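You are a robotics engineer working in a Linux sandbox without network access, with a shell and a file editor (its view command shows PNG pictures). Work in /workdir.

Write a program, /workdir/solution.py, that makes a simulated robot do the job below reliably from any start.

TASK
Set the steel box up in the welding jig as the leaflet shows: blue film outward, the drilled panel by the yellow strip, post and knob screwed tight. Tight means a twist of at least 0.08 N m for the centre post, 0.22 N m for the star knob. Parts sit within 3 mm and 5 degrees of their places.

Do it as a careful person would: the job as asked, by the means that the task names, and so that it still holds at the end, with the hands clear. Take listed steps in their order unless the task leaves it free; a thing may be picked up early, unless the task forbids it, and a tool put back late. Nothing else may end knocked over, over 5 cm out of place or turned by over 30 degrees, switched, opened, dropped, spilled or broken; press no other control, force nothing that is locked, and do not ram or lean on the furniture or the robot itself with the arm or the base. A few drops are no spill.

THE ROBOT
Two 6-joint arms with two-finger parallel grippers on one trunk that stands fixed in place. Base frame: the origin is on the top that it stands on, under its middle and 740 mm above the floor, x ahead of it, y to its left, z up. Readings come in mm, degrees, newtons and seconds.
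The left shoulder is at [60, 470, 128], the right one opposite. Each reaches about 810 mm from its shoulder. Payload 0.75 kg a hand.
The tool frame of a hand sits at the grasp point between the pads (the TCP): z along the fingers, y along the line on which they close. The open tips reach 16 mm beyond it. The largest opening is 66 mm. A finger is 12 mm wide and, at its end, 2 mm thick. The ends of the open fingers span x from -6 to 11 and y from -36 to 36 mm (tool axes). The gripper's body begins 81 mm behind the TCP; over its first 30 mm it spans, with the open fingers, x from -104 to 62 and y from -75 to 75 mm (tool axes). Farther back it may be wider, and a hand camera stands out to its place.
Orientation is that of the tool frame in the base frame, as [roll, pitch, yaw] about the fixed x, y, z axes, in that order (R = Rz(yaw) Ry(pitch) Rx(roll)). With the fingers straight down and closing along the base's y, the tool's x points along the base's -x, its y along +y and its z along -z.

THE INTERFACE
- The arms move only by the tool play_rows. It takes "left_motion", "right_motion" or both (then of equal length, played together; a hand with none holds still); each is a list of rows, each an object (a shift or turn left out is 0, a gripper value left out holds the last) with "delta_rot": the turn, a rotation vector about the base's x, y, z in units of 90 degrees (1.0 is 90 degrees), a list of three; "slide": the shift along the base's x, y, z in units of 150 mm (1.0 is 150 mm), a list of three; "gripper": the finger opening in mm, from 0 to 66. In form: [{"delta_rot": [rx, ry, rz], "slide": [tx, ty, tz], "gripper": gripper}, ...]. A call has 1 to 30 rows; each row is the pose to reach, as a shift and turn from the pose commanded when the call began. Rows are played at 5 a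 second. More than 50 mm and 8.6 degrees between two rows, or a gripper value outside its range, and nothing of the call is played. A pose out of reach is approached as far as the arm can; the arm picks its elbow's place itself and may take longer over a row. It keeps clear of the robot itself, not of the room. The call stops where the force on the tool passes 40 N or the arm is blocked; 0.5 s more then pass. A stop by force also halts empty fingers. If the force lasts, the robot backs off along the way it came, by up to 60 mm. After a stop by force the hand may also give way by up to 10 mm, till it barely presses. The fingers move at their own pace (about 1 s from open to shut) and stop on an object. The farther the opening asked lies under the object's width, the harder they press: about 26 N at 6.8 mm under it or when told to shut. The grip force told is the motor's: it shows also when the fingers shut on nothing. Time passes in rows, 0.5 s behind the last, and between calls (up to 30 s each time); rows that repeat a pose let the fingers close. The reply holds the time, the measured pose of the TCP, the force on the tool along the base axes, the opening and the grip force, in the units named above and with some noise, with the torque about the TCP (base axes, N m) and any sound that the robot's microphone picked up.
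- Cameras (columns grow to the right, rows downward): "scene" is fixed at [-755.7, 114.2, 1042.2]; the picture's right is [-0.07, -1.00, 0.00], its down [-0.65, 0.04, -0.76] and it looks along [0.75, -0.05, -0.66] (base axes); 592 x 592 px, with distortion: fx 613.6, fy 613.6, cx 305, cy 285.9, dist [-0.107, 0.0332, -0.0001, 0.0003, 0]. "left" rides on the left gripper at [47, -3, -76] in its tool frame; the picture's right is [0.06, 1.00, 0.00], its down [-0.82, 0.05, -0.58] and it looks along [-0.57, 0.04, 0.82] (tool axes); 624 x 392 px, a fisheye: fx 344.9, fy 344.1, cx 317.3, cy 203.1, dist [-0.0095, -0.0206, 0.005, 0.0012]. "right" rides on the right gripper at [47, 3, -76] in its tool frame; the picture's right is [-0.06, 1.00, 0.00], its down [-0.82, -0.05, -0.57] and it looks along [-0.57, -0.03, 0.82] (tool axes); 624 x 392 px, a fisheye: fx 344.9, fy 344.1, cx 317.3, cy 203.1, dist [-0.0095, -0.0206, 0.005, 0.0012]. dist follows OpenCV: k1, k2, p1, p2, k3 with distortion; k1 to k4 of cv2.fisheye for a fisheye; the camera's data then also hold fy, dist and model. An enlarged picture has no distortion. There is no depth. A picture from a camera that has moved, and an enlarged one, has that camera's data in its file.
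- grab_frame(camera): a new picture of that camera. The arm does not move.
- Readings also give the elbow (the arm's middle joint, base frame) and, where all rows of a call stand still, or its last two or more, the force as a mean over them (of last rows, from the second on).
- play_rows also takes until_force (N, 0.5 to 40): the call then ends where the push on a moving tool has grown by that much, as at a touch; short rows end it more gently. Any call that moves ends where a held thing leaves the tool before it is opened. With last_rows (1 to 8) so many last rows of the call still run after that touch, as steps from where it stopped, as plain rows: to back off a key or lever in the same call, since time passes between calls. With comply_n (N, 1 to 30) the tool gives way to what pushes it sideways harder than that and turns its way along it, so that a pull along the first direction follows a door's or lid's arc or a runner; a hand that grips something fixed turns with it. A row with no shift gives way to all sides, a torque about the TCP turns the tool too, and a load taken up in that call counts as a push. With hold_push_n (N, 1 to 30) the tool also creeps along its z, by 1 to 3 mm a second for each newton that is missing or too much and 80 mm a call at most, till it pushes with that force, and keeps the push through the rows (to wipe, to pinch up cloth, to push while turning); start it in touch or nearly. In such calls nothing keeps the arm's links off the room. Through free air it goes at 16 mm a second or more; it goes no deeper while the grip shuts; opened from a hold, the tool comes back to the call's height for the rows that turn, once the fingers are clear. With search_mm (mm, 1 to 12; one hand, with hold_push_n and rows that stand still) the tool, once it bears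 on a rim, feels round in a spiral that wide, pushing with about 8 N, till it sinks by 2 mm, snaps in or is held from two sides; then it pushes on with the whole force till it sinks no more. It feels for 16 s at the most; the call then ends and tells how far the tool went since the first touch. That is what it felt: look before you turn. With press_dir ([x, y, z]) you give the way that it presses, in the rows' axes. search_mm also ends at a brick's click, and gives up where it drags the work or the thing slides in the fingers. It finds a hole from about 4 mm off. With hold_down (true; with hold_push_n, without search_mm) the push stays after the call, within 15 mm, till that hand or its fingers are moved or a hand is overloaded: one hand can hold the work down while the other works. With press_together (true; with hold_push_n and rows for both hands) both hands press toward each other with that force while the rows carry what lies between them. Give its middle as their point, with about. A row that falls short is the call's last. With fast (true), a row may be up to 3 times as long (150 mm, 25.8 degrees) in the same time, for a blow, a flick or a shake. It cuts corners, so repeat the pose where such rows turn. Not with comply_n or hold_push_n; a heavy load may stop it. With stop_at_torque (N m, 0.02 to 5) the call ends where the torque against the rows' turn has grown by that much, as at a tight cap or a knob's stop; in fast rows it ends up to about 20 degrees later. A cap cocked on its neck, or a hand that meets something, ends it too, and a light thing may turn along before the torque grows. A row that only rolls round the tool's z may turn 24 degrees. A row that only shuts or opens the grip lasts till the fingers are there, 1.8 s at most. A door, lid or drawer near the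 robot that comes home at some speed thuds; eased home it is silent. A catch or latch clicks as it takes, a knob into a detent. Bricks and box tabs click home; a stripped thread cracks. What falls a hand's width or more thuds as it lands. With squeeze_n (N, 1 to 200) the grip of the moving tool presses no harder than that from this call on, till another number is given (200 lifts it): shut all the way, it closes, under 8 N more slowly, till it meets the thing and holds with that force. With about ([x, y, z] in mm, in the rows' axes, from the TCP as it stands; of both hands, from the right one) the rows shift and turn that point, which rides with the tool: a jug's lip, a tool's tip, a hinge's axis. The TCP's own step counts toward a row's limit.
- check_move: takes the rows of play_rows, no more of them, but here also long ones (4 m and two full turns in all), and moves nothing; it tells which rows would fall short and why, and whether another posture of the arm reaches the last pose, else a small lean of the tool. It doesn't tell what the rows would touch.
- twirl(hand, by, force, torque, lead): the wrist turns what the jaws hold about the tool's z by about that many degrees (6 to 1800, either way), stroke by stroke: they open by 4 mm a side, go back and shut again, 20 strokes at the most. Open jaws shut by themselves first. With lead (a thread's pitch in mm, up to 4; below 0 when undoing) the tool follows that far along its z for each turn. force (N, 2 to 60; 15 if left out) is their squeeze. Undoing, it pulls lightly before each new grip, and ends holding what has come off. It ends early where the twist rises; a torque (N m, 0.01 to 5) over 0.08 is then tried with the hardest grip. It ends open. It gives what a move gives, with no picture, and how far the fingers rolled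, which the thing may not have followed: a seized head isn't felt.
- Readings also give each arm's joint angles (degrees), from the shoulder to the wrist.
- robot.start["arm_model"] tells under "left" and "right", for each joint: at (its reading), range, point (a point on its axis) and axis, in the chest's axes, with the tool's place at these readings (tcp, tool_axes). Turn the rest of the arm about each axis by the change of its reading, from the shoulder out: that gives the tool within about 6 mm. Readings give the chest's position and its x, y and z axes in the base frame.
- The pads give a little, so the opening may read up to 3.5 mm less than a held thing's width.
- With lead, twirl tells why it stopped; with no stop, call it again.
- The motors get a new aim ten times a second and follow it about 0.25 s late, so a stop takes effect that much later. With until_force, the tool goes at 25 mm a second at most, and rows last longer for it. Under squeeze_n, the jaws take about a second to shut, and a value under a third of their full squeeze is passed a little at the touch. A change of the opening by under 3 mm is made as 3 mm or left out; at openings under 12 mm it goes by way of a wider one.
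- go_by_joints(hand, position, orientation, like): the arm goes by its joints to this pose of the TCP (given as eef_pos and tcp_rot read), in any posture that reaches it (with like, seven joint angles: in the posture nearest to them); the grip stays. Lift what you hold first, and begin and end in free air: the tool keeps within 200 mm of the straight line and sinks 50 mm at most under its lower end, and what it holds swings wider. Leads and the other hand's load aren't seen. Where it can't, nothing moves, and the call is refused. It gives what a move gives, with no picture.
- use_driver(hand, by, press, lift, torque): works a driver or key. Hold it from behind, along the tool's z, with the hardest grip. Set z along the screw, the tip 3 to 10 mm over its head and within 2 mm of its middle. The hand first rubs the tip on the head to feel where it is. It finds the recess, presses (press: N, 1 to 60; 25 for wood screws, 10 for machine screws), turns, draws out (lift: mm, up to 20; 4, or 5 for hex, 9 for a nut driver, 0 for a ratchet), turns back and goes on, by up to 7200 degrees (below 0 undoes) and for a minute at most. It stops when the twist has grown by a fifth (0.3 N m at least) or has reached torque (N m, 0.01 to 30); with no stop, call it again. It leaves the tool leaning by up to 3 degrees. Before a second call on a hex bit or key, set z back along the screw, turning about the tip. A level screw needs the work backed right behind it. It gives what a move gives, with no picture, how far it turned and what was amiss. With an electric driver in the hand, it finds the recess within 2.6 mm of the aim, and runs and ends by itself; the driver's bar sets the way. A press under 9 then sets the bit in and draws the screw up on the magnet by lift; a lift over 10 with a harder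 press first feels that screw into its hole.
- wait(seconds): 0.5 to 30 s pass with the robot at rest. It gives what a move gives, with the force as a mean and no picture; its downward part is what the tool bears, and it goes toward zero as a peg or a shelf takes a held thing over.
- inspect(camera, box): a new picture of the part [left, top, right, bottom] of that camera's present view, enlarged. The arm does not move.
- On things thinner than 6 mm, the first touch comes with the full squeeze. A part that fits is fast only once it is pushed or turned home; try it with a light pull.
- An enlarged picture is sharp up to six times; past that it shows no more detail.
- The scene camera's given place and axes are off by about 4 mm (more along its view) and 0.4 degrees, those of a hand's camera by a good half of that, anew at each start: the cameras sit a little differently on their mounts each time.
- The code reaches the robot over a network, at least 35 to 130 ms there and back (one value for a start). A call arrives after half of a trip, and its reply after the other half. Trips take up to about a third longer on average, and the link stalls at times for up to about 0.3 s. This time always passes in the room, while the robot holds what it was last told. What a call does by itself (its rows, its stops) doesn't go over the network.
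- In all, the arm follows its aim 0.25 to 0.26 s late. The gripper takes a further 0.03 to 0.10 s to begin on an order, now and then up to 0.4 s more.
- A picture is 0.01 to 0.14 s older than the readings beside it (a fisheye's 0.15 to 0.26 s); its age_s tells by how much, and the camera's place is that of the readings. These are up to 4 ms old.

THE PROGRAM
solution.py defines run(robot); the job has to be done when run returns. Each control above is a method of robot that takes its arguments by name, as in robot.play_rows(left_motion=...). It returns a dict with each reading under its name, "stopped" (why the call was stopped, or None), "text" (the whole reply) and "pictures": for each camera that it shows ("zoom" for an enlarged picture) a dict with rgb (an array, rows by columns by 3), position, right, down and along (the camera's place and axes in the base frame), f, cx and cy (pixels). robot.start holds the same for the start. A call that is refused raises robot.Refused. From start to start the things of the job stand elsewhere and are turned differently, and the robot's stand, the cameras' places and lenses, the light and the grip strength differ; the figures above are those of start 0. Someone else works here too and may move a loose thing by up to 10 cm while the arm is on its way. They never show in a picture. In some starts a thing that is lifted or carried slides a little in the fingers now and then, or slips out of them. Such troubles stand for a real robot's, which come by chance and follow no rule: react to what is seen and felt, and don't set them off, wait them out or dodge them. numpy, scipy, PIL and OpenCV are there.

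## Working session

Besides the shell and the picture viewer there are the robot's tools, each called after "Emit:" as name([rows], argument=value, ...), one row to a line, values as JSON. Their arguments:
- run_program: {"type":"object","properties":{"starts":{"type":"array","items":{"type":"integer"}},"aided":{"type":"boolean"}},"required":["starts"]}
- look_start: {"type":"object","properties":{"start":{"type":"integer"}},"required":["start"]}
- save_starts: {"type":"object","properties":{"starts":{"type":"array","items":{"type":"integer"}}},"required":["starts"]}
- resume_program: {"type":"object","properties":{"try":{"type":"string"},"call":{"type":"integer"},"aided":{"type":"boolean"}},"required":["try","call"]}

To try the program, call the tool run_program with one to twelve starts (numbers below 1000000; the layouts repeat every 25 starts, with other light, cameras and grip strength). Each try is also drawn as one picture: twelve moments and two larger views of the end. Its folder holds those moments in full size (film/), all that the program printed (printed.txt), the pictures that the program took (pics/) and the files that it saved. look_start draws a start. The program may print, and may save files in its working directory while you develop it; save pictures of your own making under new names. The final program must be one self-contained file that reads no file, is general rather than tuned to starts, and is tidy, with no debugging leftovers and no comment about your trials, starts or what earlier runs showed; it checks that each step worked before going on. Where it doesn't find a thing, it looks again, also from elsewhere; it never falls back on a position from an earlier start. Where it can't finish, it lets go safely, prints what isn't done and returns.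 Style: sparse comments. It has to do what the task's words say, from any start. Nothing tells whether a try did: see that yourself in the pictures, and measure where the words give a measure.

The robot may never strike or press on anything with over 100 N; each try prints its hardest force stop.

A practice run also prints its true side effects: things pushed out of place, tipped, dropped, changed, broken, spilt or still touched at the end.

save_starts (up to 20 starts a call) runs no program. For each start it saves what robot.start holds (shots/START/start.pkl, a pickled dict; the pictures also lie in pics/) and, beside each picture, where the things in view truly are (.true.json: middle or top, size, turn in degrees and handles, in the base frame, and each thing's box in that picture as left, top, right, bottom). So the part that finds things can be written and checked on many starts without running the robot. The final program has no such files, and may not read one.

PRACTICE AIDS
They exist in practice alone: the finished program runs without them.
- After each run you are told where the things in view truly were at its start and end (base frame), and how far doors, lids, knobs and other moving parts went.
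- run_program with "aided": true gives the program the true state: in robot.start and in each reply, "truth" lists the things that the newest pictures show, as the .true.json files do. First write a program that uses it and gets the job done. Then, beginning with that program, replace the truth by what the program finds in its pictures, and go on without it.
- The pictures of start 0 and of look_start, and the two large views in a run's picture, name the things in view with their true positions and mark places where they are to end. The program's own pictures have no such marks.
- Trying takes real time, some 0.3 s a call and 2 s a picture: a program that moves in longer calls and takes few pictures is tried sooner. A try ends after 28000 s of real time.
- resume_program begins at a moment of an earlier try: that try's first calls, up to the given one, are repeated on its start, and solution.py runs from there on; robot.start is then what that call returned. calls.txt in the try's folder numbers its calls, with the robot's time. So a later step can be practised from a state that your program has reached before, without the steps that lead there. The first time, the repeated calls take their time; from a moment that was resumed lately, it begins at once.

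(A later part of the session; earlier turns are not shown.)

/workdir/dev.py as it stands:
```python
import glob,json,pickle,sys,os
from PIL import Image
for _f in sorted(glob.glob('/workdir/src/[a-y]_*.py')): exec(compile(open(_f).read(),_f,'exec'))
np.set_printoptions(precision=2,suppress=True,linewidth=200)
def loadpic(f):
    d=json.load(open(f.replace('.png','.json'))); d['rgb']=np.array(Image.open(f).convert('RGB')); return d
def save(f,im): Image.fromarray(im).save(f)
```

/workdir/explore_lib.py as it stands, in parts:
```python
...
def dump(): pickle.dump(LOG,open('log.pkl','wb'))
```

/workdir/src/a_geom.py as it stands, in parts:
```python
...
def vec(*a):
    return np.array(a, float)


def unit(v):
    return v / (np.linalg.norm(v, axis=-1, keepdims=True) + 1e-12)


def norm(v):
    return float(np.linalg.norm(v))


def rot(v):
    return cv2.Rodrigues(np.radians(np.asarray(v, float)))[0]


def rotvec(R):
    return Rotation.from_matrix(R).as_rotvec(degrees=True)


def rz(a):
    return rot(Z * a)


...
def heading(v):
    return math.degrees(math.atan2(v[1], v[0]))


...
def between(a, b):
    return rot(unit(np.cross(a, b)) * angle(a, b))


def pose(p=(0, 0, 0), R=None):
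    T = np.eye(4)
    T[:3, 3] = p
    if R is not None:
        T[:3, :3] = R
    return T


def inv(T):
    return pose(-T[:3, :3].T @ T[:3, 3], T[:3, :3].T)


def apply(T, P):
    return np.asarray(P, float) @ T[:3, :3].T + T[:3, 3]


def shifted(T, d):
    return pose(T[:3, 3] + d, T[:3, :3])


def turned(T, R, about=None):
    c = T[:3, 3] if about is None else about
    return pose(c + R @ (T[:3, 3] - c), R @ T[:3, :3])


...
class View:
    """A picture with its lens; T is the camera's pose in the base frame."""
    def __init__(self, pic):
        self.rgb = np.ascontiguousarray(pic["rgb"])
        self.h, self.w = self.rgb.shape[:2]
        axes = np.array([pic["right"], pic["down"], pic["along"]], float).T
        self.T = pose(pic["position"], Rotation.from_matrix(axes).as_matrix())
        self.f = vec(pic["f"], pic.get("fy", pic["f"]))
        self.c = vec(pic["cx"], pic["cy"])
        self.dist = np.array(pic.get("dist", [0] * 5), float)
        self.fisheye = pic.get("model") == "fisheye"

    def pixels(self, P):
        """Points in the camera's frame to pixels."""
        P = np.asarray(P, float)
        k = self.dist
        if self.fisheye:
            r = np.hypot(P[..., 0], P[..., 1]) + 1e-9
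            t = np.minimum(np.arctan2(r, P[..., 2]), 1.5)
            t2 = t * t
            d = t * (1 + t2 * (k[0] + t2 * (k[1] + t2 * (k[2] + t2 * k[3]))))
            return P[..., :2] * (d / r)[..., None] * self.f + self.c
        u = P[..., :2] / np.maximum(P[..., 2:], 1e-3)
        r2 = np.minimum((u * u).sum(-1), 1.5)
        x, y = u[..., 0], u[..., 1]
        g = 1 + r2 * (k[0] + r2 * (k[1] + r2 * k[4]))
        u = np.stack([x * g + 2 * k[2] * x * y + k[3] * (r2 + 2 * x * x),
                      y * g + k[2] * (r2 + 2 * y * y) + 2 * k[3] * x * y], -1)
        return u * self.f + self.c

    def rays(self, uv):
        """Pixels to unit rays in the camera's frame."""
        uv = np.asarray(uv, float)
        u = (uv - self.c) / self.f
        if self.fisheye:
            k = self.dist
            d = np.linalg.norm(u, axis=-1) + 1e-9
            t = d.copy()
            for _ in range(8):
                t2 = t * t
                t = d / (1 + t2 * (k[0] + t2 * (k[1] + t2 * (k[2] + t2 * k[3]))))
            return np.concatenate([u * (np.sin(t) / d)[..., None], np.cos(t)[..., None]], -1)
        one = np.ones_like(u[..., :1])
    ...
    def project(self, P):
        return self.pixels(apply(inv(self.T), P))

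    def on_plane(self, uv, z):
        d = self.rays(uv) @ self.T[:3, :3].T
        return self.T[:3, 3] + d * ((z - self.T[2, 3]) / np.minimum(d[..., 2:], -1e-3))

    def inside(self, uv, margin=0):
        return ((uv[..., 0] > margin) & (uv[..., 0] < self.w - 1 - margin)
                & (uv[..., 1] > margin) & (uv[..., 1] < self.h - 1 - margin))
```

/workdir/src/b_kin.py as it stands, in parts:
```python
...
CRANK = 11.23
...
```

```bash
cd /workdir; cat > src/c_shape.py <<'E'


class Shape:
    """Sampled edges and solid pieces of a part, in its own frame."""

    def __init__(self, step=2.5):
        self.step = step
        self.edges = np.zeros((0, 13))
        self.rods, self.boxes, self.drums = [], [], []

    def add(self, P, along, n1, n2, hollow):
        cols = [np.broadcast_to(v, P.shape) for v in (P, along, n1, n2)]
        self.edges = np.vstack([self.edges, np.hstack(cols + [np.full((len(P), 1), hollow)])])

    def line(self, a, b, n1, n2=None, hollow=False):
        a, b = vec(*a), vec(*b)
        n = max(1, round(norm(b - a) / self.step))
        self.add(a + np.outer((np.arange(n) + 0.5) / n, b - a), unit(b - a), n1, n1 if n2 is None else n2, hollow)

    def circle(self, c, r, face=Z, side=0, hollow=False):
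        n = max(10, round(2 * np.pi * r / self.step))
        u = X if abs(face[0]) < 0.5 else Y
        a = np.arange(n) * 2 * np.pi / n
        out = np.outer(np.cos(a), u) + np.outer(np.sin(a), np.cross(face, u))
        self.add(vec(*c) + r * out, np.cross(face, out), face, out * side if side else face, hollow)

    def prism(self, outline, lo, hi, axes=(X, Y, Z), ends=(True, True)):
        """An anticlockwise outline drawn out along the third axis."""
        P = np.array(outline, float) @ np.array(axes[:2])
        w = axes[2]
        sides = unit(np.roll(P, -1, 0) - P)
        normals = np.cross(sides, w)
        for i, p in enumerate(P):
            bend = np.cross(sides[i - 1], sides[i]) @ w
            if abs(bend) > 0.5:
                self.line(p + w * lo, p + w * hi, normals[i - 1], normals[i], bend < 0)
            for level, n, wanted in zip((lo, hi), (-w, w), ends):
                if wanted:
                    self.line(p + w * level, P[(i + 1) % len(P)] + w * level, n, normals[i])

    def box(self, lo, hi, foot=True):
        self.prism([(lo[0], lo[1]), (hi[0], lo[1]), (hi[0], hi[1]), (lo[0], hi[1])], lo[2], hi[2], ends=(foot, True))
        self.boxes.append((vec(*lo), vec(*hi)))

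    def rod(self, x, y, r, lo, hi, ends=(True, True)):
        self.rods.append((x, y, r, lo, hi))
        self.drums.append((x, y, r, lo, hi))
        for level, n, wanted in zip((lo, hi), (-Z, Z), ends):
            if wanted:
                self.circle((x, y, level), r, n, 1)

    def hides(self, P, eye, grow=-0.25):
        """Which of the points the solid pieces hide from the eye."""
        D = eye - P
        D = np.where(np.abs(D) < 1e-6, 1e-6, D)
        hidden = np.zeros(len(P), bool)
        for lo, hi in self.boxes:
            a, b = (lo - grow - P) / D, (hi + grow - P) / D
            hidden |= np.maximum(np.minimum(a, b).max(1), 0) < np.minimum(np.maximum(a, b).min(1), 1)
        flat = (D[:, :2] ** 2).sum(1)
        for x, y, r, lo, hi in self.drums:
            o = P[:, :2] - (x, y)
            mid = -(o * D[:, :2]).sum(1) / flat
            half = np.sqrt(np.maximum(mid ** 2 - ((o * o).sum(1) - (r + grow) ** 2) / flat, 0))
            a, b = (lo - grow - P[:, 2]) / D[:, 2], (hi + grow - P[:, 2]) / D[:, 2]
            hidden |= (np.maximum(np.maximum(mid - half, np.minimum(a, b)), 0)
                       < np.minimum(np.minimum(mid + half, np.maximum(a, b)), 1))
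        return hidden

    def seen_from(self, eye):
        """Visible edge points and their directions."""
        E = self.edges
        to_eye = unit(eye - E[:, :3])
        a, b = (to_eye * E[:, 6:9]).sum(1), (to_eye * E[:, 9:12]).sum(1)
        keep = np.where(E[:, 12] > 0, np.minimum(a, b) > 0.1, np.maximum(a, b) > 0.03)
        P, D = [E[keep, :3]], [E[keep, 3:6]]
        for x, y, r, lo, hi in self.rods:
            d = eye[:2] - (x, y)
            if norm(d) > 1.5 * r:
                n = max(1, round((hi - lo) / self.step))
                levels = lo + (np.arange(n) + 0.5) * (hi - lo) / n
                for s in (1, -1):
                    t = math.atan2(d[1], d[0]) + s * math.acos(r / norm(d))
                    P.append(vec(x + r * math.cos(t), y + r * math.sin(t), 0) + np.outer(levels, Z))
                    D.append(np.tile(Z, (n, 1)))
        P, D = np.vstack(P), np.vstack(D)
        keep = ~self.hides(P, eye)
        return P[keep], D[keep]
E
cat > src/e_fit.py <<'E'


def sample(image, uv):
    flat = uv.reshape(-1, 2).astype(np.float32)
    pad = -len(flat) % 1024
    grid = np.vstack([flat, np.zeros((pad, 2), np.float32)]).reshape(-1, 1024, 2)
    out = cv2.remap(image, grid, None, cv2.INTER_LINEAR, borderMode=cv2.BORDER_REPLICATE)
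    return out.reshape((-1,) + image.shape[2:])[:len(flat)].reshape(uv.shape[:-1] + image.shape[2:])


def outline(view, shape, T, others=()):
    """Edge points of a shape that the picture can show: model points, pixels and their normals."""
    eye = view.T[:3, 3]
    P, D = shape.seen_from(apply(inv(T), eye))
    W = apply(T, P)
    uv = view.project(W)
    along = view.project(apply(T, P + 0.2 * D)) - uv
    keep = view.inside(uv, 3) & ((W - eye) @ view.T[:3, 2] > 5)
    keep &= np.linalg.norm(along, axis=1) > 0.04 * view.f[0] / np.linalg.norm(W - eye, axis=1)
    keep[keep] = view.free[uv[keep, 1].astype(int), uv[keep, 0].astype(int)]
    for other, U in others:
        keep &= ~other.hides(apply(inv(U), W), apply(inv(U), eye), 1.5)
    along = unit(along[keep])
    return P[keep], uv[keep], np.stack([-along[:, 1], along[:, 0]], 1)


def edge_offsets(view, uv, normals, reach):
    """Up to three edges across each point: offsets in pixels and strengths."""
    t = np.arange(-reach - 1.5, reach + 1.51, 0.5)
    along = np.stack([normals[:, 1], -normals[:, 0]], 1)
    grid = uv[:, None] + t[None, :, None] * normals[:, None]
    profile = sum(sample(view.lab, grid + k * along[:, None]) for k in (-1.2, 0, 1.2)) / 3
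    g = np.linalg.norm(profile[:, 4:] - profile[:, :-4], axis=2) / 2
    a, b, c = g[:, :-2], g[:, 1:-1], g[:, 2:]
    peak = np.where((b > a) & (b >= c) & (b > 0.3 * g.max(1, keepdims=True)), b, 0)
    where = t[3:-3] + 0.25 * (a - c) / np.minimum(a - 2 * b + c, -1e-6)
    best = np.argsort(-peak, 1)[:, :3]
    return np.take_along_axis(where, best, 1), np.take_along_axis(peak, best, 1)


def nudged(T, x):
    return T @ pose(x[:3], rot(x[3:]))


def deviation(T, ref):
    D = inv(ref) @ T
    return np.concatenate([D[:3, 3], rotvec(D[:3, :3])])


class Fit:
    def __init__(self, T, share=0.0, count=0, info=None):
        self.T, self.share, self.count = T, share, count
        self.info = np.zeros((6, 6)) if info is None else info


def refine(views, shape, T, sigma, reaches=(6, 3, 2), others=(), prior=None):
    """Fit a shape's edges to pictures; sigma is how far it may stray, in mm and degrees of its own frame."""
    prior = T if prior is None else prior
    stiff = np.diag(1 / np.square(np.array(sigma, float)))
    fit = Fit(T)
    for reach in reaches:
        found = []
        for view in views:
            P, uv, normals = outline(view, shape, T, others)
            if len(P):
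                found.append((view, P, uv, normals) + edge_offsets(view, uv, normals, reach))
        if sum(len(f[1]) for f in found) < 8:
            return Fit(T)
        for width in (1.0, 0.7, 0.5, 0.4):
            width = max(1.1, width * reach)
            info, pull, good, total = np.zeros((6, 6)), np.zeros(6), 0, 0
            for view, P, uv, normals, offsets, strength in found:
                now = view.project(apply(T, P))
                slope = np.stack([((view.project(apply(T, P + 0.05 * e)) - now) * normals).sum(1) / 0.05
                                  for e in np.eye(3)], 1)
                J = np.hstack([slope, np.cross(P, slope) * np.pi / 180])
                miss = offsets - ((now - uv) * normals).sum(1)[:, None]
                trust = np.clip((strength - view.grain) / (3 * view.grain), 0, 1)
                weight = trust * np.maximum(1 - (miss / (1.5 * width)) ** 2, 0) ** 2
                pick = np.arange(len(P)), weight.argmax(1)
                w, miss = weight[pick], miss[pick]
                info += J.T @ (J * w[:, None])
                pull += J.T @ (w * miss)
                good += int(((w > 0.1) & (np.abs(miss) < 1.1)).sum())
                total += len(P)
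            T = nudged(T, np.linalg.solve(info + stiff, pull - stiff @ deviation(T, prior)))
            fit = Fit(T, good / total, good, info)
    return fit


def edge_scores(view, uv, normals, blur):
    """How well the picture's edges run along the given ones; the last but one axis is averaged."""
    t = sample(view.tensor(blur), uv)
    nx, ny = normals[..., 0], normals[..., 1]
    return (t[..., 0] * (nx * nx - ny * ny) + t[..., 1] * 2 * nx * ny).mean(-1)


def best_shift(view, shape, T, reach, others=(), blur=1.5):
    """The shift in the picture at which the shape's edges match best: (score, from, to)."""
    _, uv, normals = outline(view, shape, T, others)
    if len(uv) < 8:
        return -1.0, view.c, view.c
    thin = slice(None, None, 1 + len(uv) // 250)
    steps = np.arange(-reach, reach + 0.1, blur)
    shifts = np.stack(np.meshgrid(steps, steps), -1).reshape(-1, 2)
    scores = edge_scores(view, uv[thin] + shifts[:, None], normals[thin], blur)
    k = int(scores.argmax())
    return float(scores[k]), uv.mean(0), uv.mean(0) + shifts[k]
E
python3 - <<'E'
s=open('/workdir/src/a_geom.py').read()
s=s.replace('''        self.fisheye = pic.get("model") == "fisheye"
''','''        self.fisheye = pic.get("model") == "fisheye"
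        self.free = np.ones((self.h, self.w), bool)
        lab = cv2.cvtColor(self.rgb.astype(np.float32) / 255, cv2.COLOR_RGB2Lab)
        self.lab = cv2.GaussianBlur(lab, (0, 0), 0.6)
        self.grain = 0.35 + 1.5 * float(np.median(np.linalg.norm(self.lab[:, 2:] - self.lab[:, :-2], axis=2))) / 2
        self.tensors = {}

    def tensor(self, blur):
        """Edge direction as a doubled angle, fading to zero where there is no edge."""
        if blur not in self.tensors:
            gx, gy = (cv2.Sobel(self.lab, cv2.CV_32F, *d) / 8 for d in ((1, 0), (0, 1)))
            t = np.stack([(gx * gx - gy * gy).sum(2), 2 * (gx * gy).sum(2)], 2)
            t /= (gx * gx + gy * gy).sum(2)[..., None] + (3 * self.grain) ** 2
            t[~self.free] = 0
            t[[0, -1]] = t[:, [0, -1]] = 0
            self.tensors[blur] = cv2.GaussianBlur(t, (0, 0), blur)
        return self.tensors[blur]

    def mask_fingers(self, tool, opening, margin=4):
        mask = np.zeros((self.h, self.w), np.uint8)
        corners = np.array([(6.5, 0, 16), (-3.3, 0, 16), (-17, 5.5, -52), (-21, 7, -75), (0, 70, -75),
                            (26, 70, -46), (26, 14, -46), (13, 27, -33), (6.5, 1.5, 16), (6.5, 0, 16)])
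        P = np.vstack([np.linspace(a, b, 12) for a, b in zip(corners, corners[1:])])
        for side in (1, -1):
            Q = (P + Y * opening / 2) * (1, side, 1)
            for part in (Q, Q[24:72], np.vstack([Q[:36], Q[84:]])):
                cv2.fillPoly(mask, [np.clip(self.project(apply(tool, part)), -9000, 9000).astype(np.int32)], 1)
        size = 2 * round(margin * self.f[0] / 345) + 1
        self.fingers = mask > 0
        self.free = cv2.dilate(mask, cv2.getStructuringElement(cv2.MORPH_ELLIPSE, (size, size))) == 0
        self.tensors = {}
''')
open('/workdir/src/a_geom.py','w').write(s)
E
cat >> dev.py <<'E'
def draw(view,items,scale=1,others=()):
    im=cv2.resize(view.rgb,None,fx=scale,fy=scale,interpolation=cv2.INTER_CUBIC)
    cs,_=cv2.findContours((~view.free).astype(np.uint8),cv2.RETR_LIST,cv2.CHAIN_APPROX_SIMPLE)
    cv2.drawContours(im,[(c*scale).astype(np.int32) for c in cs],-1,(0,120,255),1)
    for it in items:
        sh,T=it[:2]; col=it[2] if len(it)>2 else (0,255,0)
        _,uv,n=outline(view,sh,T,others)
        for u in uv:
            x,y=np.round((u+0.5)*scale-0.5).astype(int); im[max(y,0):y+1+(scale>1),max(x,0):x+1+(scale>1)]=col
    return im
def grid(ims,cols,f):
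    h=max(i.shape[0] for i in ims);w=max(i.shape[1] for i in ims); rows=(len(ims)+cols-1)//cols
    W=np.zeros((h*rows,w*cols,3),np.uint8)
    for k,i in enumerate(ims): W[h*(k//cols):h*(k//cols)+i.shape[0],w*(k%cols):w*(k%cols)+i.shape[1]]=i
    save(f,W)
E
cat > jigfit.py <<'E'
from dev import *
P0=dict(hx=128,hy=104,sx=119,sy=94,sr=5.5,sh=4,px=97,py=72,pd=16,pr=4,ph=15,pt=18,ptr=2.6,cx=83,cy=58,cw=7,ch=12,ct=18,ctw=5,co=2,yx=110,y0=-102,y1=-88.5,ur=4,uh=11,ut=12,utr=3)
def jig(p):
    s=Shape(3)
    s.box((-p['hx'],-p['hy'],0),(p['hx'],p['hy'],12),foot=False)
    c=[(-p['yx'],p['y0'],12.2),(p['yx'],p['y0'],12.2),(p['yx'],p['y1'],12.2),(-p['yx'],p['y1'],12.2)]
    for i in range(4): s.line(c[i-1],c[i],Z)
    s.step=1.8
    for a in (1,-1):
        for b in (1,-1):
            s.rod(a*p['sx'],b*p['sy'],p['sr'],12,12+p['sh'])
            for x,y in ((a*p['pd'],b*p['py']),(a*p['px'],b*p['pd'])):
                s.rod(x,y,p['pr'],12,12+p['ph'],(True,False)); s.circle((x,y,12+p['pt']),p['ptr'])
            x,y=a*p['cx'],b*p['cy']; w=p['cw']
            s.box((x-w,y-w,12),(x+w,y+w,12+p['ch']))
            s.edges=s.edges[~((s.edges[:,8]>0.9)&(np.abs(s.edges[:,2]-12-p['ch'])<1e-6)&(np.abs(s.edges[:,0]-x)<w+.1)&(np.abs(s.edges[:,1]-y)<w+.1))]
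            x+=a*p['co'];y+=b*p['co'];w=p['ctw']
            c=[(x-w,y-w),(x+w,y-w),(x+w,y+w),(x-w,y+w)]
            for i in range(4): s.line((*c[i-1],12+p['ct']),(*c[i],12+p['ct']),Z)
    s.rod(0,0,p['ur'],12,12+p['uh'],(True,False)); s.circle((0,0,12+p['ut']),p['utr'])
    return s
if __name__=='__main__':
    v=View(loadpic('runs/003_start1/pics/013_zoom.png')); J=jig(P0)
    f=refine([v],J,pose((312.67,310.2,0),rz(-135)),(5,5,10,1,1,2)); print(f.T,f.share,f.count,v.grain)
    L=pickle.load(open('runs/005_start1/log.pkl','rb'))
    S=[e for e in L if e['kind']=='shot']
    e=[e for e in S if e['tag']=='gz66'][0]; w=View(e['pic']); w.mask_fingers(shifted(e['T'],e['T'][:3,1]*2),66)
    e=S[3]; u=View(e['pic']); u.mask_fingers(shifted(e['T'],e['T'][:3,1]*2),66)
    T=pose((314,321,0),rz(-135))
    best=max((best_shift(u,J,turned(T,rz(a)),50,blur=2.5)+(a,) for a in range(-6,7,2)),key=lambda t:t[0]); print(best)
    T=turned(turned(T,rz(best[3])),between(u.T[:3,:3]@u.rays(best[1]),u.T[:3,:3]@u.rays(best[2])),u.T[:3,3])
    g=refine([u],J,T,(20,20,20,5,5,5),(10,6,3,2)); print(g.T,g.share,g.count,u.grain)
    grid([draw(v,[(J,f.T)],2)[:1100,:1184],draw(u,[(J,g.T)],2)],1,'pics/a.png')
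E
python3 jigfit.py
```

```text
[[ -0.71   0.71  -0.01 310.55]
 [ -0.71  -0.71  -0.   310.13]
 [ -0.01   0.01   1.     3.8 ]
 [  0.     0.     0.     1.  ]] 0.6784140969162996 770 1.0024071991443635
(0.27087554107085343, array([379.85, 129.68]), array([377.35, 144.68]), 0)
[[ -0.71   0.7   -0.04 318.97]
 [ -0.7   -0.71   0.01 316.03]
 [ -0.02   0.03   1.     5.04]
 [  0.     0.     0.     1.  ]] 0.7129629629629629 308 0.8175476104021072
```

View /workdir/pics/a.png

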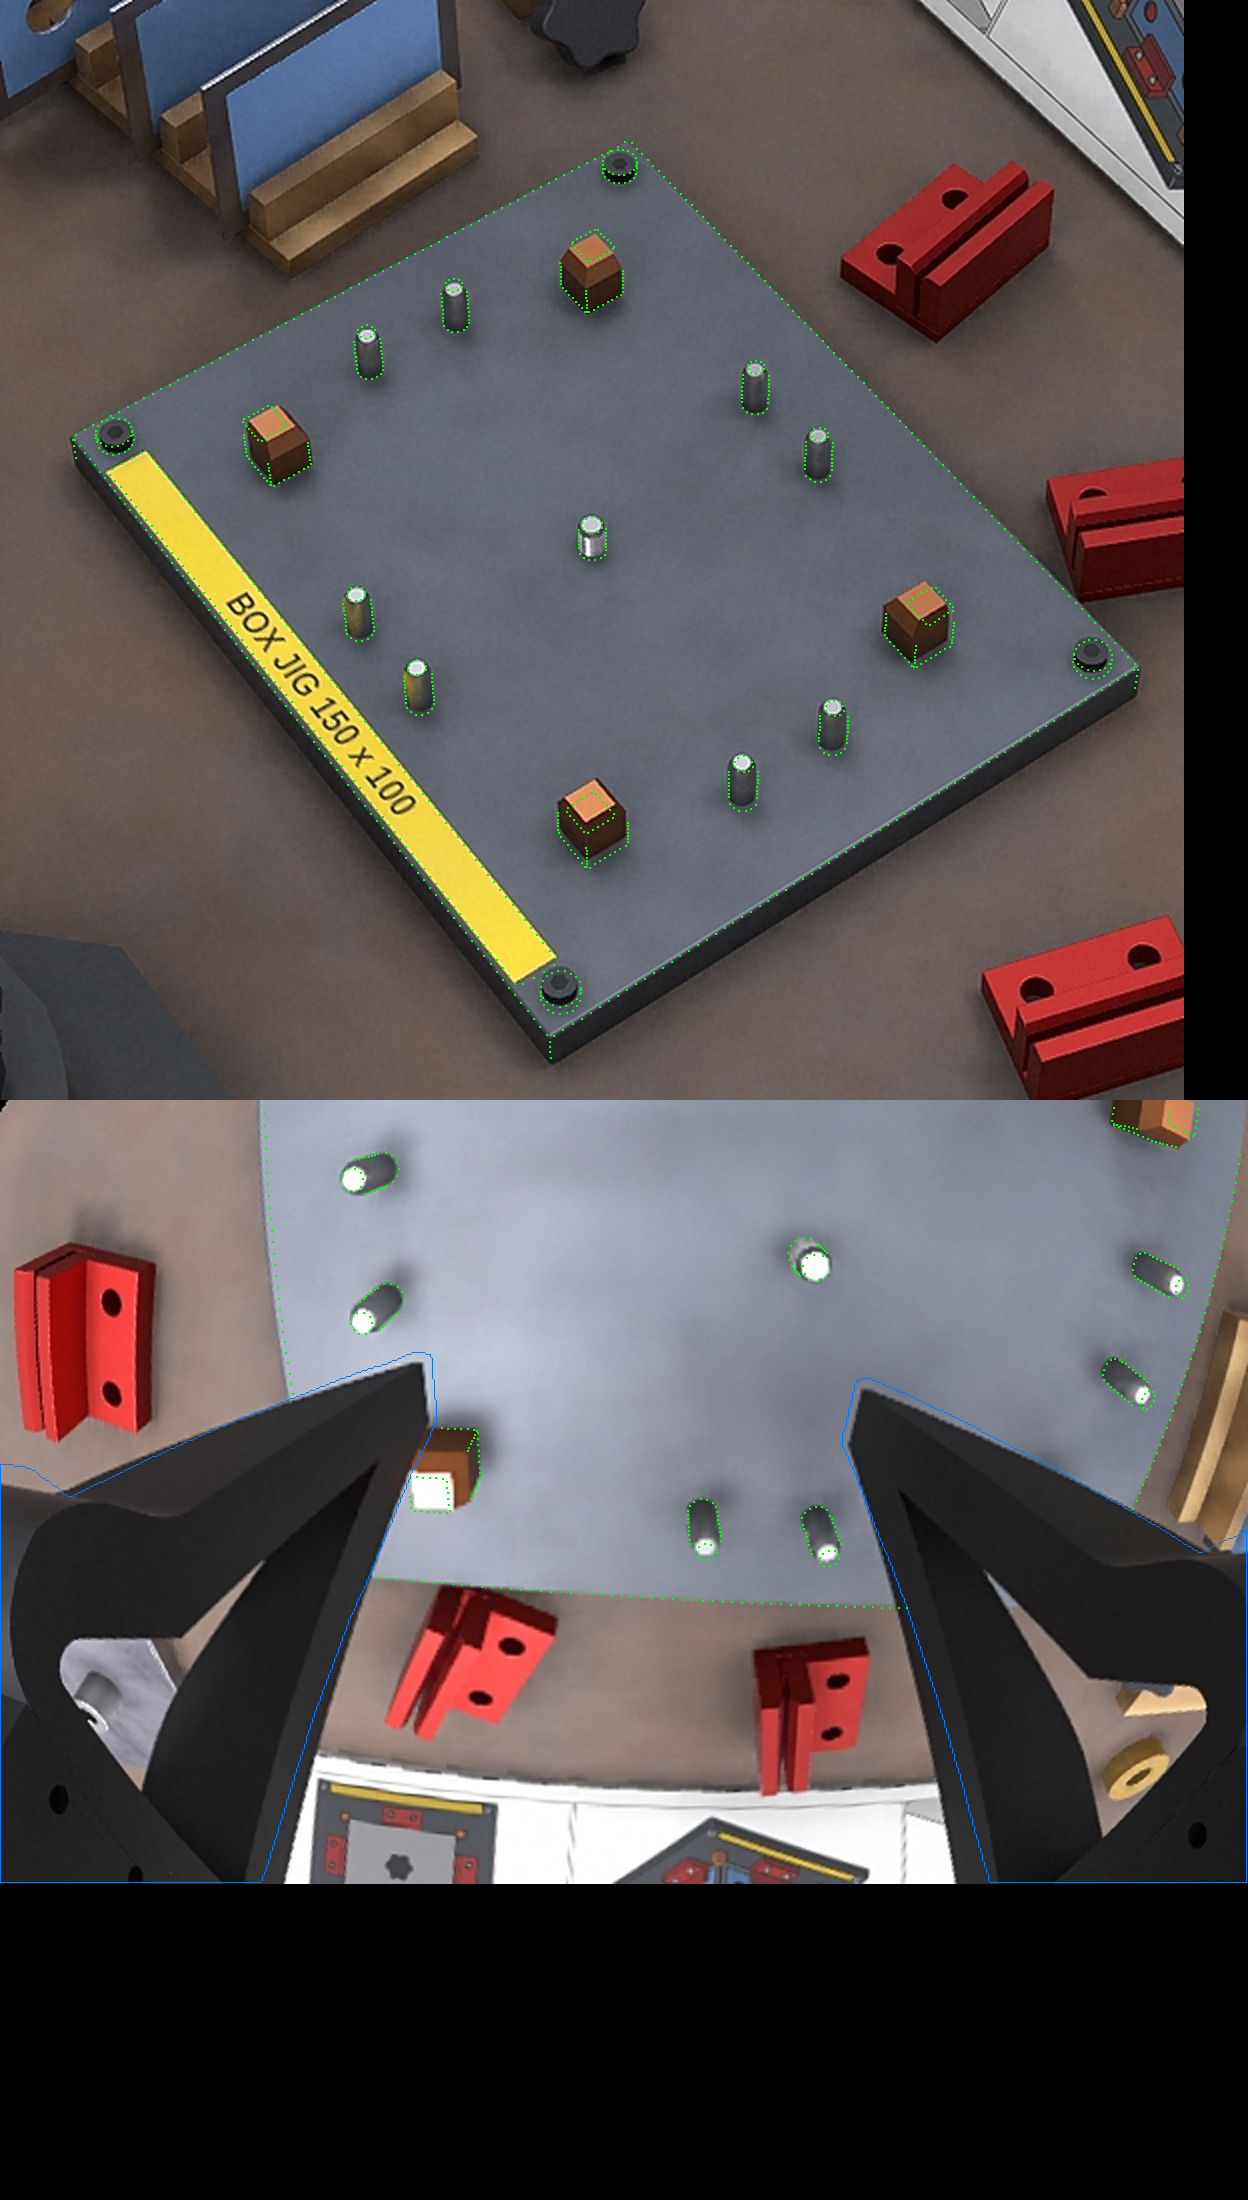

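```bash
cd /workdir; cat >> dev.py <<'E'
def bundle(build,p,obs,free,iters=4,reach=2.5,sigma=(20,20,20,5,5,5),damp=2.0):
    p=dict(p)
    for it in range(iters):
        sh=build(p); alt=[build({**p,k:p[k]+1e-3}) for k in free]
        H=np.eye(len(free))*damp; g=np.zeros(len(free)); shares=[]
        for o in obs:
            v,T=o[:2]; oth=o[2] if len(o)>2 else ()
            f=refine([v],sh,T,sigma,(3,2),oth); T=o[1]=f.T; shares.append(f.share)
            P,uv,n=outline(v,sh,T,oth)
            if len(P)<10: continue
            off,st=edge_offsets(v,uv,n,reach)
            w=np.clip((st-v.grain)/(3*v.grain),0,1)*np.maximum(1-(off/(reach*1.1))**2,0)**2; k=w.argmax(1); i=np.arange(len(P)); w=w[i,k]; off=off[i,k]
            sl=np.stack([((v.project(apply(T,P+0.05*e))-uv)*n).sum(1)/0.05 for e in np.eye(3)],1); Jp=np.hstack([sl,np.cross(P,sl)*np.pi/180])
            cols=[]
            for a in alt:
                P2,uv2,_=outline(v,a,T,oth)
                if len(P2)!=len(P) or np.abs(P2-P).max()>0.05:
                    j=((P[:,None]-P2[None])**2).sum(2).argmin(1); ok=np.abs(P2[j]-P).max(1)<0.05
                    cols.append(((uv2[j]-uv)*n).sum(1)/1e-3*ok)
                else: cols.append(((uv2-uv)*n).sum(1)/1e-3)
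            Jk=np.stack(cols,1); A=Jp.T@(Jp*w[:,None])+np.diag(1/np.square(sigma)); B=Jp.T@(Jk*w[:,None]); Ai=np.linalg.inv(A)
            H+=Jk.T@(Jk*w[:,None])-B.T@Ai@B; g+=Jk.T@(w*off)-B.T@Ai@(Jp.T@(w*off))
        d=np.linalg.solve(H,g)
        for k,x in zip(free,d): p[k]+=x
        print(it,round(np.mean(shares),3),{k:round(float(p[k]),2) for k in free})
    return p
def qof(r,side='left'):
    j=r[side+'_joint angles']; g=-1 if side=='left' else 1
    return vec(g*j[0],j[1]+CRANK,j[3]-CRANK,g*j[4],j[5],g*j[6])
E
cat > t2.py <<'E'
from jigfit import *
J=jig(P0); OUT={}
for s,c in ((1,(314,321)),(2,(270,270)),(5,(330,290)),(7,(290,240))):
    L=pickle.load(open(f'runs/005_start{s}/log.pkl','rb'))
    S=[e for e in L if e['kind']=='shot']; T0=None; res=[]
    for i,e in enumerate(S):
        u=View(e['pic']); u.mask_fingers(e['T'],e['r']['left_opening'],9)
        if T0 is None:
            cand=[(best_shift(u,J,pose((c[0]+dx,c[1]+dy,0),rz(a)),40,blur=3),pose((c[0]+dx,c[1]+dy,0),rz(a))) for a in range(-147,-122,3) for dx in (-30,0,30) for dy in (-30,0,30)]
        else: cand=[(best_shift(u,J,turned(T0,rz(a)),45*u.f[0]/345,blur=2.5*round(u.f[0]/345)),turned(T0,rz(a))) for a in range(-6,7,3)]
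        best,T=max(cand,key=lambda t:t[0][0])
        if T0 is None: T=shifted(T,u.on_plane(best[2],12)-u.on_plane(best[1],12))
        else: T=turned(T,between(u.T[:3,:3]@u.rays(best[1]),u.T[:3,:3]@u.rays(best[2])),u.T[:3,3])
        g=refine([u],J,T,(20,20,20,5,5,5),(12,8,5,3,2))
        if T0 is None: T0=pose((*g.T[:2,3],0),rz(heading(g.T[:3,0]))); print(s,T0[:3,3],heading(T0[:3,0]))
        res.append((e,g.T,g.share,g.count))
    print([round(r[2],2) for r in res]); OUT[s]=res
pickle.dump(OUT,open('jigobs.pkl','wb'))
obs=[]
for s in OUT:
    for e,T,sh,n in OUT[s][:26:2]+[r for r in OUT[s] if r[0]['tag'] in('gz66','gz20')]:
        if sh>0.55:
            u=View(e['pic']); u.mask_fingers(e['T'],e['r']['left_opening'],9); obs.append([u,T])
p=bundle(jig,P0,obs,[k for k in P0 if k not in('px',)],iters=6)
E
time python3 t2.py
```

```text
1 [319.78 316.95   0.  ] -135.15315435566188
[0.75, 0.68, 0.76, 0.72, 0.76, 0.7, 0.8, 0.77, 0.73, 0.72, 0.78, 0.72, 0.74, 0.7, 0.82, 0.81, 0.76, 0.73, 0.75, 0.74, 0.78, 0.74, 0.74, 0.74, 0.71, 0.78, 0.7, 0.73, 0.73, 0.73, 0.71, 0.76, 0.77, 0.65, 0.76, 0.64, 0.78, 0.9, 0.76, 0.82, 0.76, 0.77, 0.79, 0.79, 0.77, 0.71, 0.74, 0.72, 0.71, 0.75, 0.74, 0.75, 0.77, 0.75, 0.75, 0.74, 0.74]
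2 [306.42 253.72   0.  ] -135.84194258312712
[0.76, 0.68, 0.76, 0.68, 0.72, 0.65, 0.77, 0.73, 0.69, 0.41, 0.69, 0.48, 0.76, 0.72, 0.68, 0.65, 0.71, 0.37, 0.74, 0.74, 0.73, 0.68, 0.73, 0.71, 0.75, 0.74, 0.71, 0.69, 0.69, 0.68, 0.68, 0.68, 0.69, 0.85, 0.7, 0.81, 0.7, 0.82, 0.61, 0.87, 0.56, 0.74, 0.47, 0.46, 0.51, 0.6, 0.61, 0.61, 0.56, 0.59, 0.62, 0.58, 0.61, 0.62, 0.58, 0.57, 0.43]
5 [300.34 237.61   0.  ] -136.48479287002166
[0.66, 0.66, 0.69, 0.58, 0.65, 0.38, 0.64, 0.39, 0.63, 0.39, 0.62, 0.39, 0.75, 0.73, 0.68, 0.37, 0.68, 0.41, 0.68, 0.69, 0.67, 0.64, 0.66, 0.65, 0.65, 0.63, 0.65, 0.64, 0.62, 0.64, 0.61, 0.47, 0.57, 0.5, 0.6, 0.63, 0.49, 0.68, 0.47, 0.55, 0.47, 0.77, 0.56, 0.39, 0.4, 0.43, 0.3, 0.28, 0.34, 0.31, 0.33, 0.36, 0.49, 0.31, 0.32, 0.35, 0.39]
7 [327.46 252.66   0.  ] -141.08628366924677
[0.72, 0.44, 0.72, 0.64, 0.71, 0.68, 0.73, 0.71, 0.72, 0.39, 0.7, 0.46, 0.76, 0.71, 0.7, 0.65, 0.72, 0.69, 0.73, 0.71, 0.63, 0.67, 0.67, 0.71, 0.62, 0.82, 0.63, 0.64, 0.66, 0.64, 0.65, 0.5, 0.63, 0.78, 0.64, 0.82, 0.63, 0.84, 0.63, 0.85, 0.63, 0.75, 0.31, 0.41, 0.38, 0.57, 0.69, 0.76, 0.44, 0.7, 0.69, 0.67, 0.74, 0.71, 0.55, 0.4, 0.41]
0 0.721 {'hx': 128.7, 'hy': 103.69, 'sx': 119.1, 'sy': 94.01, 'sr': 5.12, 'sh': 3.81, 'py': 72.02, 'pd': 16.0, 'pr': 3.96, 'ph': 15.0, 'pt': 16.18, 'ptr': 2.48, 'cx': 82.59, 'cy': 57.63, 'cw': 6.79, 'ch': 12.0, 'ct': 17.24, 'ctw': 5.04, 'co': 1.59, 'yx': 110.25, 'y0': -103.36, 'y1': -88.77, 'ur': 3.89, 'uh': 11.0, 'ut': 11.07, 'utr': 2.98}
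1 0.91 {'hx': 128.83, 'hy': 103.64, 'sx': 118.99, 'sy': 93.99, 'sr': 4.89, 'sh': 3.49, 'py': 72.02, 'pd': 16.0, 'pr': 3.96, 'ph': 15.0, 'pt': 15.66, 'ptr': 2.53, 'cx': 82.51, 'cy': 57.54, 'cw': 6.76, 'ch': 12.0, 'ct': 17.71, 'ctw': 5.16, 'co': 1.02, 'yx': 110.3, 'y0': -103.44, 'y1': -88.77, 'ur': 3.81, 'uh': 11.0, 'ut': 10.89, 'utr': 2.98}
2 0.932 {'hx': 128.84, 'hy': 103.64, 'sx': 118.95, 'sy': 93.97, 'sr': 4.83, 'sh': 3.43, 'py': 72.03, 'pd': 16.0, 'pr': 3.96, 'ph': 15.0, 'pt': 15.6, 'ptr': 2.54, 'cx': 82.49, 'cy': 57.52, 'cw': 6.76, 'ch': 12.0, 'ct': 17.82, 'ctw': 5.16, 'co': 0.95, 'yx': 110.29, 'y0': -103.44, 'y1': -88.77, 'ur': 3.78, 'uh': 11.0, 'ut': 10.9, 'utr': 2.97}
3 0.932 {'hx': 128.84, 'hy': 103.64, 'sx': 118.94, 'sy': 93.97, 'sr': 4.82, 'sh': 3.44, 'py': 72.03, 'pd': 16.0, 'pr': 3.96, 'ph': 15.0, 'pt': 15.6, 'ptr': 2.54, 'cx': 82.49, 'cy': 57.53, 'cw': 6.75, 'ch': 12.0, 'ct': 17.83, 'ctw': 5.17, 'co': 0.94, 'yx': 110.29, 'y0': -103.44, 'y1': -88.77, 'ur': 3.75, 'uh': 11.0, 'ut': 10.92, 'utr': 2.97}
4 0.932 {'hx': 128.84, 'hy': 103.64, 'sx': 118.94, 'sy': 93.96, 'sr': 4.82, 'sh': 3.45, 'py': 72.03, 'pd': 16.0, 'pr': 3.96, 'ph': 15.0, 'pt': 15.6, 'ptr': 2.54, 'cx': 82.49, 'cy': 57.52, 'cw': 6.75, 'ch': 12.0, 'ct': 17.83, 'ctw': 5.17, 'co': 0.94, 'yx': 110.29, 'y0': -103.44, 'y1': -88.77, 'ur': 3.72, 'uh': 11.0, 'ut': 10.93, 'utr': 2.97}
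5 0.931 {'hx': 128.84, 'hy': 103.64, 'sx': 118.94, 'sy': 93.96, 'sr': 4.82, 'sh': 3.45, 'py': 72.03, 'pd': 16.0, 'pr': 3.95, 'ph': 15.01, 'pt': 15.6, 'ptr': 2.54, 'cx': 82.49, 'cy': 57.52, 'cw': 6.75, 'ch': 12.0, 'ct': 17.84, 'ctw': 5.16, 'co': 0.94, 'yx': 110.29, 'y0': -103.44, 'y1': -88.77, 'ur': 3.71, 'uh': 11.0, 'ut': 10.95, 'utr': 2.97}
real	0m52.902s
user	0m51.855s
sys	0m2.969s
```

```bash
cd /workdir; cat > src/d_parts.py <<'E'


PLATE = 12.0


def make_jig(stud=True):
    s = Shape(3.0)
    s.box((-128.85, -103.7, 0), (128.85, 103.7, PLATE), foot=False)
    s.prism([(-110.3, -103.4), (110.3, -103.4), (110.3, -88.8), (-110.3, -88.8)], PLATE, PLATE + 0.2, ends=(False, True))
    s.step = 1.8
    for a, b in ((1, 1), (1, -1), (-1, 1), (-1, -1)):
        s.rod(a * 119, b * 94, 4.85, PLATE, PLATE + 3.5)
        for x, y in ((a * 16, b * 72), (a * 97, b * 16)):
            s.rod(x, y, 3.97, PLATE, PLATE + 12.5, (True, False))
            s.circle((x, y, PLATE + 15.6), 2.53)
        square = np.array([(-1, -1), (1, -1), (1, 1), (-1, 1)])
        foot = vec(a * 82.5, b * 57.5) + 6.75 * square
        s.prism(foot, PLATE, PLATE + 12, ends=(True, False))
        s.boxes.append((vec(*foot[0], PLATE), vec(*foot[2], PLATE + 14)))
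        top = vec(a * 83.45, b * 58.45) + 5.15 * square
        for i in range(4):
            s.line((*top[i - 1], PLATE + 17.85), (*top[i], PLATE + 17.85), Z)
    if stud:
        s.circle((0, 0, PLATE + 10.95), 2.97)
    return s
E
cat > t2.py <<'E'
from dev import *
J=make_jig(); OUT=pickle.load(open('jigobs.pkl','rb')); N={}
for s in OUT:
    res=[]; Ts=[r[1] for r in OUT[s] if r[2]>0.6]
    for e,T,sh,n in OUT[s]:
        u=View(e['pic']); u.mask_fingers(e['T'],e['r']['left_opening'],9)
        g=refine([u],J,T,(20,20,20,5,5,5),(5,3,2,2))
        if g.share<0.8:
            for T in [r[1] for r in res[-3:]]+Ts[::6]:
                h=refine([u],J,T,(20,20,20,5,5,5),(16,12,8,5,3,2,2))
                if h.share>g.share: g=h
                if g.share>0.8: break
        res.append(({k:v for k,v in e.items() if k!='pic'},g.T,g.share,g.count,g.info,u.T))
    print([round(r[2],2) for r in res]); N[s]=res
pickle.dump(N,open('jigobs2.pkl','wb'))
for s in (1,5):
  for e,T,sh,n,info,C in N[s][:32]:
    print(e['q'].round(0),T[:3,3].round(1),rotvec(T[:3,:3]@rz(135)),np.sqrt(np.diag(np.linalg.inv(info))).max().round(2))
E
time python3 t2.py
```

```text
[0.97, 0.98, 0.98, 0.97, 0.98, 0.98, 0.98, 0.99, 0.98, 0.97, 0.97, 0.97, 0.97, 0.96, 0.96, 0.97, 0.98, 0.98, 0.98, 0.96, 0.99, 0.98, 0.98, 0.98, 0.96, 0.91, 0.97, 0.98, 0.98, 0.98, 0.98, 0.96, 0.98, 0.98, 0.98, 1.0, 0.98, 1.0, 0.98, 1.0, 0.98, 1.0, 0.95, 0.94, 0.99, 1.0, 1.0, 1.0, 1.0, 1.0, 1.0, 1.0, 1.0, 1.0, 1.0, 1.0, 1.0]
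[0.97, 0.96, 0.97, 0.96, 0.98, 0.96, 0.99, 0.97, 0.97, 0.96, 0.97, 0.92, 0.98, 0.97, 0.96, 0.96, 0.96, 0.98, 0.96, 0.96, 0.96, 0.95, 0.97, 0.95, 0.94, 0.88, 0.95, 0.97, 0.97, 0.96, 0.96, 0.98, 0.98, 1.0, 0.98, 1.0, 0.98, 1.0, 0.97, 0.98, 0.97, 1.0, 1.0, 1.0, 0.99, 0.99, 0.98, 0.99, 0.99, 1.0, 1.0, 1.0, 1.0, 1.0, 1.0, 0.99, 0.99]
[0.92, 0.92, 0.9, 0.86, 0.89, 0.87, 0.87, 0.86, 0.92, 0.94, 0.94, 0.93, 0.97, 0.97, 0.96, 0.95, 0.96, 0.95, 0.93, 0.88, 0.9, 0.9, 0.92, 0.89, 0.74, 0.92, 0.9, 0.88, 0.87, 0.88, 0.89, 0.92, 0.88, 0.92, 0.87, 0.91, 0.87, 0.92, 0.87, 0.92, 0.88, 0.97, 0.9, 0.96, 0.97, 1.0, 0.99, 0.99, 1.0, 1.0, 1.0, 1.0, 1.0, 1.0, 1.0, 1.0, 0.99]
[0.97, 0.96, 0.96, 0.95, 0.97, 0.96, 0.97, 0.96, 0.98, 0.98, 0.97, 0.97, 0.98, 0.97, 0.97, 0.96, 0.97, 0.98, 0.95, 0.91, 0.96, 0.96, 0.96, 0.94, 0.71, 0.91, 0.94, 0.95, 0.95, 0.95, 0.95, 0.96, 0.95, 0.95, 0.96, 0.98, 0.97, 0.99, 0.97, 0.98, 0.97, 0.95, 0.99, 0.99, 0.99, 0.99, 0.99, 0.99, 0.98, 1.0, 0.99, 0.99, 0.99, 0.99, 0.99, 0.96, 0.99]
[-41.  -0. 102.   0.  78. -41.] [320.  316.9   5.9] [-0.66 -1.45 -0.12] 0.11
[-39.   8. 110.   0.  62. -39.] [318.3 317.4   5.1] [-0.62 -1.44 -0.22] 0.06
[-38.  -1. 105.  -0.  77.   7.] [321.  315.8   6.3] [-0.59 -1.9  -0.13] 0.12
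[-38.   7. 111.  -0.  62.   7.] [318.9 316.    5.3] [-0.63 -1.81 -0.2 ] 0.08
[-35.   1. 103.  -0.  78.  55.] [320.8 314.9   5.9] [-0.67 -2.07 -0.09] 0.11
[-38.   7. 110.  -0.  62.  52.] [318.1 314.5   5. ] [-0.83 -1.98 -0.15] 0.08
[-34.   4.  99.  -1.  79. 101.] [319.  314.3   5. ] [-1.01 -2.09 -0.08] 0.16
[-38.   7. 110.  -1.  63.  98.] [316.5 314.2   5. ] [-1.17 -1.95 -0.17] 0.1
[-36.   7.  97.  -1.  79. 144.] [317.2 314.6   4.4] [-1.31 -1.74 -0.02] 0.12
[-38.   8. 109.  -1.  64. 142.] [315.2 315.1   4.5] [-1.37 -1.64 -0.14] 0.07
[-38.   8.  95.  -0.  80. 163.] [316.6 314.9   4.4] [-1.26 -1.55 -0.05] 0.11
[-38.   8. 110.  -0.  64. 162.] [314.8 315.5   4.6] [-1.35 -1.51 -0.17] 0.07
[-43.   3. 100.   1.  79. -88.] [317.8 317.1   5.3] [-1.01 -1.27 -0.16] 0.1
[-39.   8. 109.   1.  63. -84.] [316.6 318.2   5. ] [-0.86 -1.28 -0.28] 0.07
[ -41.    7.   97.    0.   79. -131.] [316.5 316.6   4.7] [-1.2  -1.3  -0.18] 0.12
[ -39.    8.  110.    0.   63. -129.] [315.3 317.8   4.6] [-1.11 -1.24 -0.28] 0.08
[ -40.    8.   96.    0.   79. -160.] [315.9 315.9   4. ] [-1.22 -1.36 -0.15] 0.1
[ -39.    8.  109.    0.   64. -159.] [314.7 316.7   4.5] [-1.22 -1.26 -0.23] 0.06
[-41. -12. 120.   2.  53. -43.] [318.7 316.7   8.4] [-0.79 -1.37 -0.15] 0.09
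[-34. -35. 139.  -6.  36.   9.] [318.9 318.5  12.8] [-0.57 -1.56  0.13] 0.11
[-48.  -0. 108.  16.  75. -12.] [319.1 313.5   6. ] [-0.97 -1.57 -0.45] 0.13
[-28.   0. 107. -15.  76.  16.] [320.9 318.9   5.5] [-0.12 -1.92  0.14] 0.11
[-38.   7. 100.   0.  85.   2.] [320.5 316.4   4.6] [-0.59 -1.91 -0.21] 0.09
[-35. -19. 108.  -0.  91.   5.] [322.5 317.    9. ] [-0.57 -1.78 -0.07] 0.14
[   0.   19.   81.    0.   82. -164.] [318.7 322.8   0.9] [-0.18 -1.81 -0.03] 0.13
[ -73.   37.   50.   -3.   86. -163.] [309.9 310.1  -2.6] [-1.7  -0.44  0.04] 0.36
[-38.   2. 111.  -0.  67.   7.] [319.6 316.    6. ] [-0.61 -1.84 -0.19] 0.09
[-39.   7. 110.  -0.  64.   6.] [319.2 316.1   5.2] [-0.6  -1.82 -0.2 ] 0.08
[-39.   7. 110.  -0.  64.   6.] [319.1 316.    5.4] [-0.58 -1.79 -0.19] 0.08
[-38.   7. 110.  -0.  64.   6.] [319.2 316.    5.2] [-0.59 -1.82 -0.2 ] 0.08
[-38.   7. 110.  -0.  64.   6.] [319.2 316.    5.3] [-0.6  -1.83 -0.2 ] 0.08
[-38.   7. 110.  -0.  64.   6.] [319.4 316.1   5.7] [-0.44 -1.9  -0.12] 0.15
[-41.  -0. 103.   0.  78. -41.] [300.6 237.6   6.1] [-3.58  2.89 -1.45] 0.12
[-39.   7. 111.   0.  62. -40.] [307.2 244.    6.3] [-3.2   2.56 -0.38] 0.07
[-38.  -1. 105.  -0.  78.   7.] [300.7 236.2   7.5] [-3.67  2.76 -1.31] 0.1
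[-38.   7. 111.  -0.  62.   7.] [306.9 242.8   7. ] [-3.29  2.49 -0.39] 0.06
[-35.   0. 103.  -1.  78.  55.] [300.6 236.    8.6] [-3.9   2.49 -1.39] 0.14
[-37.   7. 110.  -1.  63.  53.] [305.8 242.1   7.1] [-3.49  2.31 -0.42] 0.08
[-34.   4.  99.  -1.  79. 101.] [300.3 237.    9.2] [-4.03  2.47 -1.4 ] 0.11
[-38.   8. 110.  -1.  63.  98.] [305.2 243.    7.6] [-3.48  2.44 -0.47] 0.07
[-36.   7.  97.  -0.  79. 144.] [300.4 238.7   8.6] [-3.95  2.7  -1.32] 0.12
[-38.   8. 109.  -1.  64. 143.] [304.7 243.8   7.3] [-3.53  2.5  -0.39] 0.07
[-37.   8.  96.  -0.  79. 162.] [300.5 239.5   8.2] [-3.87  2.76 -1.33] 0.12
[-38.   8. 109.  -0.  64. 162.] [304.8 244.5   7. ] [-3.42  2.49 -0.4 ] 0.09
[-42.   3. 101.   1.  79. -87.] [300.6 239.2   5.4] [-3.51  2.97 -1.4 ] 0.15
[-39.   8. 110.   1.  63. -84.] [307.1 244.4   6. ] [-3.24  2.52 -0.43] 0.09
[ -42.    6.   97.    1.   79. -132.] [300.6 240.4   6.1] [-3.55  3.05 -1.39] 0.12
[ -40.    8.  110.    1.   63. -130.] [306.  245.3   6.3] [-3.28  2.72 -0.4 ] 0.07
[ -40.    7.   96.    0.   79. -159.] [300.3 240.2   7.1] [-3.82  2.91 -1.34] 0.15
[ -39.    8.  109.    0.   64. -159.] [305.6 245.2   6.7] [-3.45  2.65 -0.37] 0.09
[-41. -12. 120.   2.  53. -43.] [305.6 243.7   6.1] [-2.45  2.12 -0.88] 0.11
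[-34. -35. 139.  -6.  36.   9.] [309.3 245.    8. ] [-1.98  1.12 -0.51] 0.13
[-48.  -0. 108.  15.  75. -13.] [297.1 243.7   2.1] [-2.43  3.91 -0.87] 0.09
[-28.   1. 107. -15.  76.  16.] [308.8 233.7  12.3] [-4.49  1.41 -0.96] 0.09
[-38.   7. 100.   0.  85.   2.] [300.4 236.2   7.3] [-4.16  3.1  -1.03] 0.09
[-36. -19. 108.  -0.  91.   4.] [293.4 228.2   8.3] [-3.69  2.55 -2.32] 0.17
[   0.   18.   82.    0.   82. -164.] [305.6 241.2  23.7] [-5.97  0.49 -2.24] 0.74
[ -73.   37.   49.   -3.   87. -163.] [310.4 242.5  -5.4] [-1.5   3.71 -2.78] 0.34
[-38.   2. 111.  -0.  68.   7.] [304.4 240.2   6.9] [-3.44  2.58 -0.71] 0.07
[-38.   6. 110.  -0.  64.   6.] [306.2 242.3   6.9] [-3.34  2.53 -0.48] 0.07
[-38.   6. 110.  -0.  64.   6.] [306.  242.1   6.9] [-3.33  2.54 -0.49] 0.07
[-38.   6. 110.  -0.  64.   6.] [306.2 242.3   6.9] [-3.33  2.56 -0.47] 0.07
[-38.   6. 110.  -0.  64.   6.] [306.3 242.2   7.1] [-3.34  2.56 -0.47] 0.07
[-38.   6. 110.  -0.  64.   6.] [306.6 242.3   7.2] [-3.45  2.5  -0.46] 0.12
real	0m9.673s
user	0m9.663s
sys	0m0.398s
```

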